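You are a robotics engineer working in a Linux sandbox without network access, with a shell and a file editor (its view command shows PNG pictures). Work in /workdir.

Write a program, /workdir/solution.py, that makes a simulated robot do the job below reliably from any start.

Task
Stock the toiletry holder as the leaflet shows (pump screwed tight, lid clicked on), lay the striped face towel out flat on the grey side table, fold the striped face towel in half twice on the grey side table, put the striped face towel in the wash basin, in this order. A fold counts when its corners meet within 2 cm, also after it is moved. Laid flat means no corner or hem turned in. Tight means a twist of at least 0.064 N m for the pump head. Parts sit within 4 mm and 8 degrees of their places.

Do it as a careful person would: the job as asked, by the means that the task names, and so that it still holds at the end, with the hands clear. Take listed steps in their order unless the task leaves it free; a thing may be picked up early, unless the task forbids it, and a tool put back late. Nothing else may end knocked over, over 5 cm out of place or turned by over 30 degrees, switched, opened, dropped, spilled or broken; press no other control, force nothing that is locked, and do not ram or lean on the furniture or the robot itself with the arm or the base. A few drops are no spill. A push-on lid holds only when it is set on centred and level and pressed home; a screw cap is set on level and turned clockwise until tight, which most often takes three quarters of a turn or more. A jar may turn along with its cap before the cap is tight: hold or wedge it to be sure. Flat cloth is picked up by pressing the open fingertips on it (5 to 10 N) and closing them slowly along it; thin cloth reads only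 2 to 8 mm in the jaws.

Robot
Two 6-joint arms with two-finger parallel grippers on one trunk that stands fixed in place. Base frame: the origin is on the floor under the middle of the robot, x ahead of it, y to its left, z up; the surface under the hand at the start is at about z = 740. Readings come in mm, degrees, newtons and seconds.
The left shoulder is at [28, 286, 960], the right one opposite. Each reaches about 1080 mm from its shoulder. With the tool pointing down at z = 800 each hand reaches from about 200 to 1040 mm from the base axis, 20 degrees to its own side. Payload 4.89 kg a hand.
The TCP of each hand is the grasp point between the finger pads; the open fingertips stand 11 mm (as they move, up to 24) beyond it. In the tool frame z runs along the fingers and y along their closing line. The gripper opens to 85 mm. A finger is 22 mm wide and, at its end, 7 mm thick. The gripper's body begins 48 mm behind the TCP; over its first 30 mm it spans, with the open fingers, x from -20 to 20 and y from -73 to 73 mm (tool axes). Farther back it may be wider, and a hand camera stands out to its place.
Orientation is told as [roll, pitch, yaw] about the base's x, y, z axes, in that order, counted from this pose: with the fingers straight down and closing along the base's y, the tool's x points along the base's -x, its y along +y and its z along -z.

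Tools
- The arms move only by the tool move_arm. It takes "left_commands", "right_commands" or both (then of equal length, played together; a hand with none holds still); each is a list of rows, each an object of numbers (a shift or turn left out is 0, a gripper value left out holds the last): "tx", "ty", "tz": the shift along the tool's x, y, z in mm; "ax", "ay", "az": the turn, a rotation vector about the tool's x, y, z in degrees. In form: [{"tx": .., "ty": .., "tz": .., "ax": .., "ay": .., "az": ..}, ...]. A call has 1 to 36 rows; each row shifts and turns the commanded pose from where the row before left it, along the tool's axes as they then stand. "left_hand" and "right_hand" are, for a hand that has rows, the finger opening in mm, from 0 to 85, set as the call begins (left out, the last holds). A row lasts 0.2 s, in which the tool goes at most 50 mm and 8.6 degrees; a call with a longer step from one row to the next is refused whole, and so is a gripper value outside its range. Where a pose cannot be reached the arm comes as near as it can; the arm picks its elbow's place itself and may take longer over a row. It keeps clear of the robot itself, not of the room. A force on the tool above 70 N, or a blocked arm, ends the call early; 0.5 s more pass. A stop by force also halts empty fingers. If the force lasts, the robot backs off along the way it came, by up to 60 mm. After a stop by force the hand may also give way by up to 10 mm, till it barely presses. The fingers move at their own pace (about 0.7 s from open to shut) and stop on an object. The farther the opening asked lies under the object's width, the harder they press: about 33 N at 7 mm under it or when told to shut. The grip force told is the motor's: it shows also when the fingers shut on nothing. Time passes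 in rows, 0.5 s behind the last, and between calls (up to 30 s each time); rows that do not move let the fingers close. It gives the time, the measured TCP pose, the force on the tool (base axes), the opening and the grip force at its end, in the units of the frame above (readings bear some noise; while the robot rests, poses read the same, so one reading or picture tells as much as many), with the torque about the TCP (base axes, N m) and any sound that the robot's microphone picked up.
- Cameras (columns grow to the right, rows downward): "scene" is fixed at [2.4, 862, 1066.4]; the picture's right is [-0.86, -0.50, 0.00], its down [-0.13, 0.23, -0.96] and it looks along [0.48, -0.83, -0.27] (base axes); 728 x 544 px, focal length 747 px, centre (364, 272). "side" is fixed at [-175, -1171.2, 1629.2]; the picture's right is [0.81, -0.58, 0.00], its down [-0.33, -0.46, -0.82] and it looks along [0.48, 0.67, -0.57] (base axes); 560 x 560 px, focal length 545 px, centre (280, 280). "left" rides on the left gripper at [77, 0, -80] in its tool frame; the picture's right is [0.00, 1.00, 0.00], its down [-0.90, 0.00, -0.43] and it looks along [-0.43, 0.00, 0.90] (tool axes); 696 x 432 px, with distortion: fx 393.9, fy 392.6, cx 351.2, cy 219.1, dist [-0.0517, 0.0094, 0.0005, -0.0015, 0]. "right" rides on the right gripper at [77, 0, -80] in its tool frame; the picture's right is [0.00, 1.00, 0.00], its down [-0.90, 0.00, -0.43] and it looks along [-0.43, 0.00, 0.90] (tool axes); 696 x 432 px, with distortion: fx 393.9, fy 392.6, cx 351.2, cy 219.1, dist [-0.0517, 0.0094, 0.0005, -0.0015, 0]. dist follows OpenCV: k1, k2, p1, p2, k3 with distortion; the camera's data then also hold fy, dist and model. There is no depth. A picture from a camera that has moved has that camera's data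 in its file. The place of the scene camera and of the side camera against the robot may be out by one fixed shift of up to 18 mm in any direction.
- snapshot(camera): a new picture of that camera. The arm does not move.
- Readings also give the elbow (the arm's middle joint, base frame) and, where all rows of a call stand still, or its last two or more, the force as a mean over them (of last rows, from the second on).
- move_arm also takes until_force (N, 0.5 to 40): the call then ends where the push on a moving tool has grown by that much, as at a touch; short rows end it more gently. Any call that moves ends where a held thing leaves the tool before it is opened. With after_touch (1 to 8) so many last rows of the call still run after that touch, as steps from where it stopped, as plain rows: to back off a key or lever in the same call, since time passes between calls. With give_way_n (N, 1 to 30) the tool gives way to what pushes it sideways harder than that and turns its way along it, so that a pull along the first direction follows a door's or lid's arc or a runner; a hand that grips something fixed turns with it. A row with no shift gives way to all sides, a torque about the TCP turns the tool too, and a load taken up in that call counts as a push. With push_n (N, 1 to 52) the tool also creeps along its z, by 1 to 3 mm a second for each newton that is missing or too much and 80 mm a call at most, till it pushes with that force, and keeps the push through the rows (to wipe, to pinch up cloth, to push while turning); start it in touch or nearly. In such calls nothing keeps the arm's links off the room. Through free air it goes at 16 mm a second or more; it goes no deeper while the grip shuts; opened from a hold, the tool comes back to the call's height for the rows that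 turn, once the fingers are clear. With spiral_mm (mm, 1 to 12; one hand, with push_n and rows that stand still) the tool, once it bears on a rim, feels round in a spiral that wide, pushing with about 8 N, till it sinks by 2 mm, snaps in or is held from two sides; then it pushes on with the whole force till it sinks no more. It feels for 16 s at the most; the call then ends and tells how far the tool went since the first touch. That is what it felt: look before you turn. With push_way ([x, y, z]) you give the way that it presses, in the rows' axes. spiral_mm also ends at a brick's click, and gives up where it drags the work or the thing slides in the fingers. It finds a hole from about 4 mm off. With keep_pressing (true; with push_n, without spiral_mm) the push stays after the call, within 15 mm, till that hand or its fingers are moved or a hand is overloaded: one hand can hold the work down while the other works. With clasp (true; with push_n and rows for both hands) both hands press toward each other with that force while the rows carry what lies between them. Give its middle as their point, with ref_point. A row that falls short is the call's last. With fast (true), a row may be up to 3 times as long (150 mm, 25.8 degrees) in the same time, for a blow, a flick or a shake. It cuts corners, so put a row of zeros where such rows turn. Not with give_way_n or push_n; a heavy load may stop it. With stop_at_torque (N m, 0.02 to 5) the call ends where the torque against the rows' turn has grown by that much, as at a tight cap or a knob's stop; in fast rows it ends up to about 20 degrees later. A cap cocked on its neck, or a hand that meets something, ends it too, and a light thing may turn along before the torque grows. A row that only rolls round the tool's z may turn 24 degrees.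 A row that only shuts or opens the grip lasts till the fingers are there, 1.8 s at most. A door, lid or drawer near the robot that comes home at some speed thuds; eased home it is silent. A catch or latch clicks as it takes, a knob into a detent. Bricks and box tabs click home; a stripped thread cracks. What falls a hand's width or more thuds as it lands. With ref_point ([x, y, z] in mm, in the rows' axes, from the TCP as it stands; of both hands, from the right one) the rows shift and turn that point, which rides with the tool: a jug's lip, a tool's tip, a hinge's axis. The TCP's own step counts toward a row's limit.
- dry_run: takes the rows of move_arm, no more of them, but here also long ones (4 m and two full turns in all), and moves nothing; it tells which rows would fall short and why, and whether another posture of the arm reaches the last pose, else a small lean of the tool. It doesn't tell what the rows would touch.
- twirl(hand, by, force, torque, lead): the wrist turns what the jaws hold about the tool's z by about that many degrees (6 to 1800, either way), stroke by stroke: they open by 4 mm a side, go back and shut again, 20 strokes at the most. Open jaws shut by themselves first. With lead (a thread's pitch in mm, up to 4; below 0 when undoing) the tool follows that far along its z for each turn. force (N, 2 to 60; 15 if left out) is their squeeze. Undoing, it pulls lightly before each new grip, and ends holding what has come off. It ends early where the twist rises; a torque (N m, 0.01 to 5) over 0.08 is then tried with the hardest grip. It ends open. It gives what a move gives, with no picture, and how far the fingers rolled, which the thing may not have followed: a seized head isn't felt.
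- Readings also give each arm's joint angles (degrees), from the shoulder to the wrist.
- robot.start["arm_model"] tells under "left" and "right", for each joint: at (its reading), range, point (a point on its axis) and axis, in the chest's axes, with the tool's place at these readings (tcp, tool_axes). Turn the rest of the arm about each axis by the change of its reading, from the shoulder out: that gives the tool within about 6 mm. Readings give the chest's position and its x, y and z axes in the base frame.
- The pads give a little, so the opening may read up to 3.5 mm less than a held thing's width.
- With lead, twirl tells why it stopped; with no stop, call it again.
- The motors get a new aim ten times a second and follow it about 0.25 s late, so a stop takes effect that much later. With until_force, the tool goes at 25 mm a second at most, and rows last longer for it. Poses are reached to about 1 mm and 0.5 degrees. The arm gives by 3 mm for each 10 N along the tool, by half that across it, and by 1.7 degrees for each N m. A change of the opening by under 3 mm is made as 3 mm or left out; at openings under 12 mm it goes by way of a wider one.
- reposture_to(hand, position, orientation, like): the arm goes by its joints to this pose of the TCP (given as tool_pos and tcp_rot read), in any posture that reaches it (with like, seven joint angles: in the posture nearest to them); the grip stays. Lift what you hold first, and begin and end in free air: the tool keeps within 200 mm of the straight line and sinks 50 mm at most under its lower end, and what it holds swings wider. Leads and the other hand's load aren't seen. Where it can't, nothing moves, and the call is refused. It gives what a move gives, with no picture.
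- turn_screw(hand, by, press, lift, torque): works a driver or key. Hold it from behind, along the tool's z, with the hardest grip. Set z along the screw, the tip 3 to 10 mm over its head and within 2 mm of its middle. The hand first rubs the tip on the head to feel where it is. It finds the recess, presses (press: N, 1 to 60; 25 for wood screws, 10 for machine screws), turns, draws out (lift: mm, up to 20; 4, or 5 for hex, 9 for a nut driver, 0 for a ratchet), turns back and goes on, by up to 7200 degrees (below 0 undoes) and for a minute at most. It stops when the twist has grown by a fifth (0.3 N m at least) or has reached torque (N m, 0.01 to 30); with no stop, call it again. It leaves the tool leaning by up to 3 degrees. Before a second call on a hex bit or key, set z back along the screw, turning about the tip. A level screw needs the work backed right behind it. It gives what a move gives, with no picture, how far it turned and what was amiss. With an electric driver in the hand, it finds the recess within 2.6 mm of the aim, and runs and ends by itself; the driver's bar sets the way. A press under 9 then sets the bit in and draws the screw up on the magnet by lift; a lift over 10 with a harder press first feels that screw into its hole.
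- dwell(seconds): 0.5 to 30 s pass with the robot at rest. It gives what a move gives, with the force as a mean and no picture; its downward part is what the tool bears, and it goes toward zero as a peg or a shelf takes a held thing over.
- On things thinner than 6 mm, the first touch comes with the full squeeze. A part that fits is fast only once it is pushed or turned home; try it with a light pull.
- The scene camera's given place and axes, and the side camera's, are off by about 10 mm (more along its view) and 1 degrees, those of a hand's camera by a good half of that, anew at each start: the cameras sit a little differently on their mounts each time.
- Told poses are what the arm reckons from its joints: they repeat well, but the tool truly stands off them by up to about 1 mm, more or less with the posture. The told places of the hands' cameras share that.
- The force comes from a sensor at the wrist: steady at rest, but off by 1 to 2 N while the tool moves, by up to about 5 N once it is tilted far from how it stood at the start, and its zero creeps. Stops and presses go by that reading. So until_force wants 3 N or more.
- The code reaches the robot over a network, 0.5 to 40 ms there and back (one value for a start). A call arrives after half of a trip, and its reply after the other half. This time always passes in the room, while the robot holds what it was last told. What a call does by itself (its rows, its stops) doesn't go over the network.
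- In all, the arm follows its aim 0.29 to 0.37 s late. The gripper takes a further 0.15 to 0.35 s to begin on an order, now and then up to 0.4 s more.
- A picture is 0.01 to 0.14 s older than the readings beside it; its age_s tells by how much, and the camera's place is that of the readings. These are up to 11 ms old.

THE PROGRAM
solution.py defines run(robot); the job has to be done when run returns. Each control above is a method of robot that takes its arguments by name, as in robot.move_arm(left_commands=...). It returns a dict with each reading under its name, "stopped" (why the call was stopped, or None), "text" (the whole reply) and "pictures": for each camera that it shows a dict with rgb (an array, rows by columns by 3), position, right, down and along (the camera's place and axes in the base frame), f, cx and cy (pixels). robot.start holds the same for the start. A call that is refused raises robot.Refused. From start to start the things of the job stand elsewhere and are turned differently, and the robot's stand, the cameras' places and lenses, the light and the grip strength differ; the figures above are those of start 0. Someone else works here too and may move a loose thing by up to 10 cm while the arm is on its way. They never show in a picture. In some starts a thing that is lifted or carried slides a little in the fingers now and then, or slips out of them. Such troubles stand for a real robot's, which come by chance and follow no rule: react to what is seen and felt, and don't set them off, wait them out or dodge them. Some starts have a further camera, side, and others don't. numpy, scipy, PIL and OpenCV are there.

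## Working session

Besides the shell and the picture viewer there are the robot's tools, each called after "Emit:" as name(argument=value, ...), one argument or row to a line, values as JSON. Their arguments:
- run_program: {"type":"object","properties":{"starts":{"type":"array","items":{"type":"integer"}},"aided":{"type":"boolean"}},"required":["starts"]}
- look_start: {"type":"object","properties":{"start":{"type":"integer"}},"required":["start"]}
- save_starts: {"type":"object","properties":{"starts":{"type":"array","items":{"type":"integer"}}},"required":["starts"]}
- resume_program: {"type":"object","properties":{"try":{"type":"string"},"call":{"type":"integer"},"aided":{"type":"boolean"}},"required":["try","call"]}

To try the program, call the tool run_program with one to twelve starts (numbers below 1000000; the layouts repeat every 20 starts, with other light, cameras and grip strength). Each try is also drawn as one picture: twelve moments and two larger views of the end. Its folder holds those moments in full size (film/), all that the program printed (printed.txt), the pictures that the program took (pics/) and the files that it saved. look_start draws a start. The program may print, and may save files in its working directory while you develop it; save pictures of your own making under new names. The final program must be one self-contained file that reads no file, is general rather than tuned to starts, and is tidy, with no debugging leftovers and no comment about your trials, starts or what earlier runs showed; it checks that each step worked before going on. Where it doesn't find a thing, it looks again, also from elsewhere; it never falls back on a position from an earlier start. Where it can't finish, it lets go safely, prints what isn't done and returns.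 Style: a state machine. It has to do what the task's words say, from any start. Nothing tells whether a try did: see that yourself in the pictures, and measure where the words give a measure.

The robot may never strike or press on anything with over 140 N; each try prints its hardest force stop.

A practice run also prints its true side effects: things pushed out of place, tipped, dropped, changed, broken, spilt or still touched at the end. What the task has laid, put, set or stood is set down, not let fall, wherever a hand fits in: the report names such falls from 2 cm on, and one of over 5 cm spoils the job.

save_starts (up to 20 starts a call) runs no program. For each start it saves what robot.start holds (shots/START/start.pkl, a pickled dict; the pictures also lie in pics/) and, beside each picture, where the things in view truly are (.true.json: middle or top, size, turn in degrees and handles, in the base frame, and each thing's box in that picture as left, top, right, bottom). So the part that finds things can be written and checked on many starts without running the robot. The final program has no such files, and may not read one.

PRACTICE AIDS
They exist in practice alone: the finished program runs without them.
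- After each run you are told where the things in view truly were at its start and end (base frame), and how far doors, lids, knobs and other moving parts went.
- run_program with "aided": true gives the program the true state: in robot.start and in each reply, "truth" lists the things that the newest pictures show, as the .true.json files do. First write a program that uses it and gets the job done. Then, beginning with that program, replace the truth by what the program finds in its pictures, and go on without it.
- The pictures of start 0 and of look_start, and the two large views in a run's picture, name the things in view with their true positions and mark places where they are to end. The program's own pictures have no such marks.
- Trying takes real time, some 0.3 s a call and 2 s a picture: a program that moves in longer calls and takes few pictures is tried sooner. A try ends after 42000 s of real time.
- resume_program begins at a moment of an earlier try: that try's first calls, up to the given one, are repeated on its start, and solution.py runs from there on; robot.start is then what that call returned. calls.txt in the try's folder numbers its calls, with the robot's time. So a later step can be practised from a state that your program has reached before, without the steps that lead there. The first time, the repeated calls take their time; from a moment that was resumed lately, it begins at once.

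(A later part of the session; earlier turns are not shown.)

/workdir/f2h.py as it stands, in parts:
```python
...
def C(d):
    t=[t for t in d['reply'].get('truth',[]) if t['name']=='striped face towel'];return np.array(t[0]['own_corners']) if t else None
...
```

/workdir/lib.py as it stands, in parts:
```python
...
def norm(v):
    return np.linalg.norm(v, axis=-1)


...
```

```bash
cd /workdir; cat f2h.py; cat x.py; echo ------; cat xv.py; echo -----; cat build.sh; cat dev_tail.py; cat runs/042_start144/printed.txt; tail -5 runs/042_start144/calls.txt; ls -la o1.txt o2.txt notes.txt; ls runs | sed 's/_start.*//' | uniq -c | tail -20
```

```text
import json,sys,re,numpy as np
from scipy.spatial.transform import Rotation
def tips(r,h):
    R=Rotation.from_euler('xyz',r[h+'_tcp_rot'],degrees=True).as_matrix();return np.array(r[h+'_tool_pos'])-24.5*R[:,2]
def C(d):
    t=[t for t in d['reply'].get('truth',[]) if t['name']=='striped face towel'];return np.array(t[0]['own_corners']) if t else None
np.set_printoptions(suppress=True,precision=0,linewidth=200)
def corners_now(job):
    t=[t for t in job.hands.readings.get('truth') or [] if t['name']=='striped face towel']
    return (np.array(t[0]['own_corners']),t[0].get('lies_open')) if t else (None,None)
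def report(job,label):
    c,o=corners_now(job)
    if c is None: return 0
    s=max(norm(a[:2]-b[:2]) for a in c for b in c);s3=max(norm(a-b) for a in c for b in c)
    if s<70:
        m=c.mean(0);tip=carry(job.hands.pose('right'),(0,0,24.5))
        note('  >>',f'{label:10s}','w',job.hands.width('right'),'mid',m.round().astype(int),'-tip',(m-tip).round().astype(int),'|',' '.join(str((p-m).round().astype(int)) for p in c),'spread',round(s),round(s3))
    else: note('  >>',label,' '.join(f'({p[0]:.0f},{p[1]:.0f},{p[2]-740:.0f})' for p in c),'spread',round(s),o)
    return s
STATES='map_table survey take bring seat put_aside screw press map_towel make_room spread lay trail fetch fold_long fold_short return_basin stow finish recover'.split()
def _wrap(name):
    f=getattr(Job,name)
    def g(job):
        robot=job.hands.robot
        if not hasattr(job,'_start'): job._start={k:v for k,v in robot.start.items() if k!='pictures'}
        save_state(job,name,robot);note('==',name,job.part,robot.n,job.hands.readings['time'])
        try: nxt=f(job)
        except Setback as e: note('!!',e);raise
        except Exception: note('!!',_tb.format_exc());raise
        if name in('lay','trail','fetch','fold_long','fold_short','stow','finish'): report(job,name)
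        if SKIP and nxt in('take','screw','press'): nxt='map_towel'
        return nxt
    setattr(Job,name,g)
for _n in STATES: _wrap(_n)
_run=run
SKIP=False
------
SKIP=False
def run(robot):
    _run(Rec(robot))
-----
#!/bin/bash
# build.sh [extra files] -> solution.py ; lib.py is always the plain concatenation of prog/
cd /workdir; cat prog/*.py > lib.py; cat prog/*.py "$@" > solution.py

import json as _json, time as _time, pickle as _pickle, os as _os, traceback as _tb
np.set_printoptions(suppress=True,precision=2,linewidth=200)
class Rec:
    def __init__(s, robot):
        s._r = robot; s.start = robot.start; s.Refused = robot.Refused; s.n = 0
        s.f = open('log.jsonl', 'w'); s._w('start', {}, robot.start, 0)
    def _w(s, name, k, r, dt):
        d = {a: b for a, b in r.items() if a not in ('pictures',)}
        d['cams'] = {c: {a: np.asarray(b).tolist() for a, b in p.items() if a != 'rgb'} for c, p in r.get('pictures', {}).items()}
        s.f.write(_json.dumps(dict(n=s.n, name=name, args=k, dt=dt, reply=d), default=lambda o: np.asarray(o).tolist()) + '\n'); s.f.flush()
    def __getattr__(s, name):
        def f(**k):
            t = _time.time(); s.n += 1
            r = getattr(s._r, name)(**k); s._w(name, k, r, _time.time() - t); return r
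        return f
_log=open('notes.txt','w')
def note(*w):
    print(*w,file=_log,flush=True)
def _plain(o):
    if isinstance(o,Grasp): return ('Grasp',tuple(o))
    return o
def save_state(job,state,robot):
    d={k:_plain(v) for k,v in vars(job).items() if k not in('hands','scene','arm','towel')}
    _pickle.dump(dict(state=state,job=d,scene=vars(job.scene),readings={k:v for k,v in job.hands.readings.items() if k!='pictures'},mounts=job.hands.mounts,start={k:v for k,v in job._start.items() if k!='pictures'}),open(f'state_{robot.n:03d}_{state}.pkl','wb'))
def load_state(cls,robot,path):
    d=_pickle.load(open(path,'rb'));now=robot.start;robot.start=d['start'];job=cls(robot)
    for k,v in d['job'].items(): setattr(job,k,Grasp(*v[1]) if isinstance(v,tuple) and v and isinstance(v[0],str) and v[0]=='Grasp' else v)
    vars(job.scene).update(d['scene']);job.hands.readings.update(d['readings']);job.hands.mounts=d['mounts'];job._start=d['start']
    return job,d['state']

_KEYS={(535, 169): 0, (660, 285): 1, (493, 363): 2, (611, 295): 3, (718, 284): 4, (497, 396): 5, (516, 468): 6, (681, 388): 7, (501, 251): 8, (586, 368): 9, (588, 474): 10, (525, 387): 11, (627, 376): 12, (495, 263): 13, (481, 350): 14, (569, 350): 15, (592, 470): 16, (578, 392): 17, (674, 280): 18, (646, 462): 19}
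def layout(robot):
    p=robot.start['left_tool_pos'];return min(_KEYS.items(),key=lambda k:abs(k[0][0]-p[0])+abs(k[0][1]-p[1]))[1]
take: the dish is not where it was
The job is done.
460 800.2 s move_arm
461 801.5 s move_arm
462 804.3 s move_arm
463 807.0 s move_arm
464 807.0 s snapshot
-rw-r--r-- 1 agent agent    0 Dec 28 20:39 notes.txt
-rw-r--r-- 1 agent agent 2556 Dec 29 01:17 o1.txt
-rw-r--r-- 1 agent agent 2556 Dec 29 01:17 o2.txt
     12 022
     12 023
      1 024
      1 025
     12 026
     12 027
      1 028
      1 029
     12 030
      1 031
      1 032
     12 034
     12 035
      1 036
     12 037
      8 038
      8 039
      1 040
     12 041
     12 042
```

```bash
cd /workdir; python3 t68.py 039; cat prog/35_cloth.py; cat prog/80_run.py; grep -n "TOP\|TOWEL_\|_SIZE" prog/00_head.py prog/30_table.py | head -30; df -h /workdir | tail -1; nproc
```

```text
039_start122 r top-tip: pre [-63. -14.] pinched [-55. -24.  19.] down [-54.  -8.  29.] | tip-L1 [ 64. -42.] flop [-63.  33.] top-L1 [ 1. -9.] top-bot [ 4. -7.] 7.2
039_start123 r top-tip: pre [-65. -16.] pinched [-54. -32.   6.] down [-50. -20.  28.] | tip-L1 [ 64. -43.] flop [-65.  31.] top-L1 [ -1. -12.] top-bot [ 2. -8.] 6.5
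039_start124 r top-tip: pre [-65. -13.] pinched [-52. -27.  19.] down [-57. -10.  28.] | tip-L1 [ 62. -43.] flop [-65.  33.] top-L1 [ -3. -10.] top-bot [-2. -5.] 8.9
039_start125 r top-tip: pre [-67. -15.] pinched [-55. -26.  16.] down [-59.  -3.  25.] | tip-L1 [ 65. -42.] flop [-64.  34.] top-L1 [ 1. -8.] top-bot [ 2. -9.] 6.8
039_start126 r top-tip: pre [-65. -13.] pinched [-56. -30.   8.] down [-58.  -4.  26.] | tip-L1 [ 65. -39.] flop [-65.  29.] top-L1 [  0. -10.] top-bot [ -1. -13.] 11.7
039_start127 r top-tip: pre [-65. -14.] pinched [-51. -29.  10.] down [-54. -18.  20.] | tip-L1 [ 63. -43.] flop [-65.  31.] top-L1 [ -2. -12.] top-bot [ 0. -7.] 9.9
039_start129 r top-tip: pre [-65. -13.] pinched [-53. -31.  10.] down [-57. -11.  27.] | tip-L1 [ 64. -41.] flop [-65.  33.] top-L1 [-1. -8.] top-bot [-2. -9.] 8.4
039_start130 r top-tip: pre [-64. -16.] pinched [-51. -29.  11.] down [-52. -20.  21.] | tip-L1 [ 65. -42.] flop [-65.  32.] top-L1 [  0. -10.] top-bot [ 1. -6.] 10.3
[-64.9 -14.1 -53.4 -28.5  12.4 -55.2 -11.7  25.5  64.1 -41.9 -64.7  32.   -0.6  -9.9   0.5  -8.    8.7]
[1.  1.2 1.7 2.5 4.6 3.  6.5 3.2 1.  1.4 0.6 1.6 1.3 1.5 2.  2.3 1.7]


# ---------------------------------------------------------------------------------------------
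# The towel's outline
# ---------------------------------------------------------------------------------------------

TOWEL_LENGTH, TOWEL_WIDTH = 418.0, 278.0
CLOTH_TOP, FOLDED_TOP, PACKET_TOP = TABLE_TOP + 3, TABLE_TOP + 10, TABLE_TOP + 16
FOLDED_SIZE, PACKET_SIZE = (141, 421), (147, 202)  # the yellow outline, folded once and twice
STRIPE_NOTCH = 7.0  # how far the outline dips in at the end of a white stripe

# A point of the outline, the direction into the cloth, and whether it is a corner that lies flat and free.
Tip = collections.namedtuple('Tip', 'place inward plain')


def yellowness(view):
    red, green, blue = np.moveaxis(cv2.GaussianBlur(view.rgb.astype(np.float32), (0, 0), 0.7), 2, 0)
    return np.clip(((green - blue) / (red + 20) - 0.24) * 8 + 0.5, 0, 1) * (red > 0.9 * green)


def disc(diameter):
    return cv2.getStructuringElement(cv2.MORPH_ELLIPSE, (diameter, diameter))


def across(direction):
    return np.cross(Z, direction)


def bridged(mask, gap):
    """The mask with its gaps closed, the contour of its largest piece, and the area of that piece's hull."""
    mask = cv2.morphologyEx(np.pad(mask, 40), cv2.MORPH_CLOSE, disc(gap))[40:-40, 40:-40]
    contours, _ = cv2.findContours(mask, cv2.RETR_EXTERNAL, cv2.CHAIN_APPROX_NONE)
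    contour = max(contours, key=cv2.contourArea, default=np.zeros((1, 1, 2), np.int32))
    return mask, contour, cv2.contourArea(cv2.convexHull(contour))


class Loop:
    """A closed line: points a millimetre apart, anticlockwise."""

    def __init__(self, points):
        closed = np.vstack([points, points[:1]])
        run = np.cumsum(norm(closed - np.vstack([points[:1], points])))
        even = np.column_stack([np.interp(np.arange(0, run[-1] + 0.5), run, axis) for axis in closed.T])
        self.points = gaussian_filter1d(even, 1.5, axis=0, mode='wrap')

    def stretch(self, index, first, last):
        return self.points[np.arange(index + first, index + last) % len(self.points)]

    def nearest(self, point):
        return int(norm((self.points - point)[:, :2]).argmin())

    def wedge(self, index, reach):
        """The direction inward at a point, and the angle that the line makes there."""
        before, after = (unit(self.stretch(index, *ends).mean(0) - self.points[index])
                         for ends in ((-reach, -8), (8, reach)))
        inward = unit(across(after - before))
        return inward, angle_between(before, inward) + angle_between(after, inward)

    def corner(self, index):
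        """Where the straight stretches before and after a point meet."""
        sides = [self.stretch(index, *ends)[:, :2] for ends in ((-40, -7), (7, 40))]
        normals = np.array([np.linalg.svd(side - side.mean(0))[2][1] for side in sides])
        levels = [normal @ side.mean(0) for normal, side in zip(normals, sides)]
        pull = 1e-3 * np.eye(2)
        place = np.linalg.solve(normals.T @ normals + pull, normals.T @ levels + pull @ self.points[index, :2])
        return vec(*place, self.points[index, 2])


class Outline(Loop):
    """The towel's outline on a level plane. It is `whole` if the pictures show all of it."""

    def __init__(self, views, area, height):
        origin, size = vec(*area[0], 0), np.subtract(*area[::-1]).astype(int)
        cells = np.moveaxis(np.indices((*size, 1)), 0, -1)[:, :, 0]
        share = map_of(views, height, yellowness, (origin + cells).astype(np.float32))
        yellow = cv2.morphologyEx((share > 0.65).astype(np.uint8), cv2.MORPH_OPEN, disc(3))
        mask, contour, extent = bridged(yellow, 61)
        finer = bridged(yellow, 35)
        if height == CLOTH_TOP and finer[2] > extent - 150:
            mask, contour, _ = finer

        def placed(line):
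            return origin + np.column_stack([line[:, 0, 1], line[:, 0, 0], np.full(len(line), height)])

        super().__init__(placed(contour))
        self.hull = Loop(placed(contour[np.sort(cv2.convexHull(contour, returnPoints=False)[:, 0])]))
        unseen = cv2.dilate(np.isnan(share).astype(np.uint8), disc(7))
        self.area = cv2.contourArea(contour)
        self.whole = self.area > 8000 and not unseen[contour[:, 0, 1], contour[:, 0, 0]].any()
        self.middle, self.views = (self.points.min(0) + self.points.max(0)) / 2, views
        depth = cv2.distanceTransform(mask, cv2.DIST_L2, 3)
        self.core = origin + (*np.unravel_index(depth.argmax(), depth.shape), height)

    def tip(self, point):
        index = self.nearest(point)
        (inward, angle), corner = self.wedge(index, 30), self.corner(index)
        rays = np.array([turn(way * Z)[:3, :3] @ inward for way in range(-39, 40, 3)])
        fan = corner + 7 * inward + np.arange(32)[:, None, None] * rays
        yellow, shades = (map_of(self.views, 0, feature, fan) for feature in (yellowness, brightness))
        square = abs(angle - 98) < 18 and norm(corner - self.points[index]) < 6
        plain = square and yellow.min() > 0.8 and np.ptp(shades) < 0.7
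        return Tip(corner if plain else self.points[index], inward, bool(plain))

    def tips(self):
        """The places where the outline stands out sharply."""
        angles = np.array([self.hull.wedge(index, 22)[1] for index in range(len(self.hull.points))])
        sharpest = (angles == minimum_filter1d(angles, 41, mode='wrap')) & (angles < 145)
        return [self.tip(point) for point in self.hull.points[sharpest]]

    def corners(self):
        """The corners of a four-sided outline: near left, near right, far right, far left."""
        slant = (cv2.minAreaRect(self.points[:, :2].astype(np.float32))[2] + 45) % 90 - 45
        return np.array([self.corner(int((self.points @ turn((slant + way) * Z)[:3, 0]).argmax()))
                         for way in (135, -135, -45, 45)])

    def size(self):
        return sorted(cv2.minAreaRect(self.points[:, :2].astype(np.float32))[1])

    def measures(self, size, slack):
        """Whether the outline is a rectangle of about that size."""
        fitting = np.all(np.abs(np.subtract(self.size(), size)) < slack)
        return self.whole and fitting and self.area > 0.83 * np.prod(self.size())

    def unevenness(self):
        """How far the outline strays from that of the towel lying flat, at the most."""
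        ideal = ring(TOWEL_WIDTH / 2, TOWEL_LENGTH / 2, 0, 1)[0]
        corners = self.corners()
        pose = shift(corners.mean(0)) @ turn(heading(corners[2:].sum(0) - corners[:2].sum(0)) * Z)
        beyond = (np.abs(carry(inverse(pose), self.points)[:, :2]) - (TOWEL_WIDTH / 2, TOWEL_LENGTH / 2)).max(1)
        missed = norm(carry(pose, ideal)[::2, None] - self.hull.points).min(1)
        return max(beyond.max(), -beyond.min() - STRIPE_NOTCH, missed.max())


# ---------------------------------------------------------------------------------------------
# Running the states
# ---------------------------------------------------------------------------------------------

MOST_STATES = 400
MOST_SETBACKS = 12  # in one state, with one part


def run(robot):
    job, state, setbacks = Job(robot), 'map_table', collections.Counter()
    for _ in range(MOST_STATES):
        try:
            state = getattr(job, state)()
        except Exception as trouble:  # a setback, a refused call, or a picture that makes no sense
            print(f'{state}: {trouble}')
            if state != 'recover':
                job.failed = state
            state = 'recover'
            setbacks[job.failed, job.part] += 1
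        if state in ('done', 'stuck') or max(setbacks.values(), default=0) > MOST_SETBACKS:
            break
    if state == 'done':
        print('The job is done.')
        return
    for step in (job.put_down, job.restore_basin, job.park):
            step()
    print('Not done: ' + '; '.join(job.undone()) + '.')
prog/30_table.py:6:TABLE_SIZE = vec(690, 990)
prog/30_table.py:51:    cast = np.nanmedian(map_of(views, TABLE_TOP, coolness)[within(shift((560, 0, 0)), (170, 350))])
prog/30_table.py:77:    plan = map_of(views, TABLE_TOP, coloured(GREY)) + 3 * map_of(views, TABLE_TOP, coolness)
prog/30_table.py:78:    return match_outline(plan, *ring(*TABLE_SIZE / 2, 0, 12), [0], within(shift((630, 0, 0)), (250, 300)), TABLE_TOP)
prog/30_table.py:83:    plan = -map_of(views, BOARD_TOP, brightness)
prog/30_table.py:84:    plan[~(map_of(views, BOARD_TOP, coloured(DULL)) > 0.7) | ~within(table, TABLE_SIZE / 2 + 10)] = np.nan
prog/30_table.py:87:        pose, _ = match_outline(plan, *ring(160, 120, 0, 20), range(-30, 31, 2), allowed, BOARD_TOP)
prog/30_table.py:105:    plan = map_of(views, TABLE_TOP + 50, coloured(PINK))
prog/30_table.py:107:                            within(table @ shift((-50, -320, 0)), (250, 200)), TABLE_TOP)
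prog/30_table.py:117:    plan = map_of(views, TABLE_TOP, brightness)
prog/30_table.py:123:                            within(table @ shift((120, 0, 0)), (200, 140)), TABLE_TOP)
prog/30_table.py:129:    mask = (map_of(views, TABLE_TOP + 15, coloured(ranges)) > 0.6) & within(table, TABLE_SIZE / 2 - 10)
prog/30_table.py:135:    return vec(x, y, TABLE_TOP), radius
prog/30_table.py:140:    placed = [(Shape(block(*TABLE_SIZE, -60, 0), block(1400, 600, -60, 44, y=TABLE_SIZE[1] / 2 + 325)), table),
/dev/vda        252G  4.3G   77G   6% /
2
```

```bash
cd /workdir; cat > t90.py <<'E'
import json,sys,glob,numpy as np,itertools
from f2h import *
np.set_printoptions(suppress=True,precision=0,linewidth=220)
for run in sorted(sum((glob.glob(f'runs/{a}_*') for a in sys.argv[1:]),[])):
    L=[json.loads(l) for l in open(run+'/log.jsonl')]
    cs=[C(d) for d in L if C(d) is not None]
    if not cs: print(run,'no truth');continue
    c=cs[-1]
    D=np.linalg.norm(c[:,None]-c,axis=-1);H=np.linalg.norm((c[:,None]-c)[...,:2],axis=-1)
    print(run[5:],'z',c[:,2]-740,'rel',' '.join(str(p[:2]-c[:,:2].mean(0)) for p in c),'|',' '.join(f'{i}{j}:{H[i,j]:.0f}/{D[i,j]:.0f}' for i,j in itertools.combinations(range(4),2)))
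t=[t for d in L for t in d['reply'].get('truth',[]) if t['name']=='striped face towel'][-1]
print(t)
E
python3 t90.py 039 030; grep ">>" runs/039_start122/notes.txt | tail -8;  grep ">>" runs/039_start124/notes.txt | tail -8
```

```text
030_start61 z [16. 12.  7. 23.] rel [6. 1.] [ 2. -7.] [-10.   3.] [2. 3.] | 01:9/10 02:17/19 03:5/9 12:16/17 13:10/15 23:12/20
030_start62 z [16. 25. 35. 11.] rel [ 2. -7.] [-8.  7.] [ 3. -1.] [4. 0.] | 01:17/19 02:6/20 03:7/9 12:14/17 13:14/20 23:1/24
030_start63 z [16. 22. 27. 11.] rel [-2.  2.] [1. 2.] [ 2. -2.] [-1. -2.] | 01:3/7 02:5/12 03:4/6 12:4/6 13:5/12 23:3/16
030_start65 z [13. 20. 26.  9.] rel [ 1. -2.] [1. 4.] [4. 2.] [-7. -4.] | 01:5/9 02:5/14 03:9/9 12:3/7 13:11/16 23:13/21
030_start67 z [15. 21. 28.  8.] rel [ 0. -0.] [10. -3.] [-3.  9.] [-8. -5.] | 01:10/12 02:9/16 03:9/12 12:18/19 13:18/22 23:15/25
030_start68 z [13. 17. 23.  7.] rel [3. 0.] [-9.  4.] [-5.  0.] [11. -4.] | 01:12/13 02:8/13 03:9/11 12:5/8 13:22/24 23:17/23
030_start69 z [13. 18. 22.  7.] rel [ 1. -3.] [ 4. -1.] [-1.  7.] [-3. -2.] | 01:4/6 02:10/14 03:4/7 12:9/10 13:7/13 23:9/18
030_start72 z [13. 15. 22.  7.] rel [-2. -5.] [8. 1.] [2. 6.] [-8. -3.] | 01:12/12 02:11/15 03:7/9 12:9/11 13:17/19 23:13/20
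030_start73 z [ 7. 22. 14. 11.] rel [6. 5.] [ 0. -5.] [-3. -3.] [-4.  3.] | 01:12/19 02:12/14 03:10/11 12:4/9 13:9/14 23:6/7
030_start74 z [3. 4. 3. 3.] rel [  32. -103.] [-7. 68.] [ 7. 96.] [-33. -61.] | 01:175/175 02:201/201 03:77/77 12:31/31 13:132/132 23:162/162
030_start76 z [13. 19. 25.  8.] rel [ 3. -3.] [-4.  6.] [-4.  1.] [ 5. -3.] | 01:11/13 02:8/14 03:2/5 12:5/8 13:13/17 23:10/20
030_start77 z [13. 20. 23.  7.] rel [ 3. -1.] [ 9. -4.] [-6.  4.] [-6.  0.] | 01:7/10 02:10/14 03:9/11 12:17/17 13:16/20 23:4/16
039_start122 z [12. 16. 23.  7.] rel [ 1. -0.] [-5.  2.] [-1.  0.] [ 4. -2.] | 01:7/8 02:2/11 03:4/6 12:4/8 13:10/14 23:6/17
039_start123 z [15. 21. 26. 11.] rel [-2.  3.] [-3.  1.] [ 0. -4.] [ 4. -1.] | 01:2/6 02:7/13 03:7/8 12:6/8 13:7/12 23:5/16
039_start124 z [12. 17. 23.  7.] rel [-5.  2.] [-3. -1.] [ 1. -3.] [8. 3.] | 01:4/6 02:8/13 03:13/14 12:4/7 13:12/15 23:9/18
039_start125 z [14. 20. 26.  8.] rel [1. 0.] [-6.  4.] [ 1. -4.] [ 5. -0.] | 01:8/10 02:4/13 03:4/7 12:10/12 13:12/17 23:5/19
039_start126 z [15. 20. 26. 10.] rel [-0. -1.] [0. 1.] [ 6. -1.] [-6.  0.] | 01:2/5 02:7/13 03:6/8 12:6/9 13:7/12 23:13/21
039_start127 z [14. 20. 28.  7.] rel [-6.  1.] [-5.  2.] [ 5. -4.] [6. 0.] | 01:1/6 02:12/18 03:12/14 12:12/14 13:11/17 23:4/21
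039_start129 z [13. 18. 23.  7.] rel [-0. -0.] [-2.  2.] [ 4. -2.] [-0.  1.] | 01:3/6 02:4/11 03:1/6 12:7/9 13:2/11 23:5/17
039_start130 z [12. 18. 25.  7.] rel [-3.  0.] [-5.  2.] [ 2. -2.] [ 6. -1.] | 01:3/7 02:5/14 03:9/10 12:8/11 13:11/16 23:4/18
{'name': 'striped face towel', 'centre': [534.0, -310.0, 756.0], 'corners': [[429.0, -245.0, 747.0], [436.0, -375.0, 758.0], [633.0, -377.0, 755.0], [634.0, -238.0, 759.0]], 'top_z': 777.0, 'own_corners': [[438.0, -377.0, 752.0], [436.0, -375.0, 758.0], [443.0, -379.0, 765.0], [447.0, -378.0, 747.0]], 'lies_open': 0.26}
  >> lay (608,153,3) (592,-261,4) (322,-255,12) (329,154,9) spread 498 1.0
  >> fold_long (347,157,15) (338,-246,20) (338,-257,7) (344,155,8) spread 414 0.52
  >> fold_short w 30.4 mid [344 136 752] -tip [-65  38 -87] | [ 1  4 -3] [0 0 3] [ 2 -6  9] [-2  2 -8] spread 9 19
  >> pinched    w 10.4 mid [354 122 766] -tip [-1  8 17] | [ 4  3 -8] [1 2 0] [-8 -6 18] [  2   1 -10] spread 15 31
  >> hanging    w 10.0 mid [ 417   45 1058] -tip [ 2  5 19] | [ 3  3 -8] [ 1  2 -2] [-5 -8 20] [  1   2 -10] spread 14 32
  >> down       w 9.6 mid [ 402 -448  779] -tip [-5  3 19] | [-3  3 -7] [-1  0 -1] [ 5 -3 19] [ -1   0 -10] spread 10 30
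  >> stow       w 40.8 mid [ 382 -466  754] -tip [ -24  -16 -123] | [ 1  0 -2] [-5  2  2] [-1  0  8] [ 4 -2 -8] spread 10 17
  >> finish     w 85.2 mid [ 382 -466  754] -tip [-145  -72 -239] | [ 1  0 -2] [-5  2  2] [-1  0  8] [ 4 -2 -8] spread 10 17
  >> lay (718,90,3) (701,-325,4) (437,-318,15) (446,88,10) spread 495 1.0
  >> fold_long (456,94,16) (446,-312,23) (447,-320,9) (455,89,9) spread 414 0.51
  >> fold_short w 29.7 mid [453  72 751] -tip [-64  39 -87] | [ 2  4 -2] [-3  2  2] [-1 -6  9] [ 1  0 -8] spread 10 18
  >> pinched    w 10.5 mid [461  59 769] -tip [-3  6 20] | [ 5  4 -1] [-1  0 -2] [-9 -6 16] [  5   2 -14] spread 17 34
  >> hanging    w 9.2 mid [ 523  -20 1061] -tip [-1  2 21] | [4 5 0] [-1  0 -2] [-7 -9 16] [  3   4 -14] spread 18 34
  >> down       w 9.2 mid [ 558 -487  780] -tip [-3  0 21] | [-4  4  0] [ 0 -2 -2] [ 7 -5 16] [ -3   2 -13] spread 14 31
  >> stow       w 40.5 mid [ 539 -504  755] -tip [ -21  -17 -120] | [-5  2 -3] [-3 -1  2] [ 1 -3  8] [ 8  3 -8] spread 13 18
  >> finish     w 85.3 mid [ 539 -504  755] -tip [-143  -73 -239] | [-5  2 -3] [-3 -1  2] [ 1 -3  8] [ 8  3 -8] spread 13 18
```

```bash
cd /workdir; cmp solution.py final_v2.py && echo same
```

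```text
same
```

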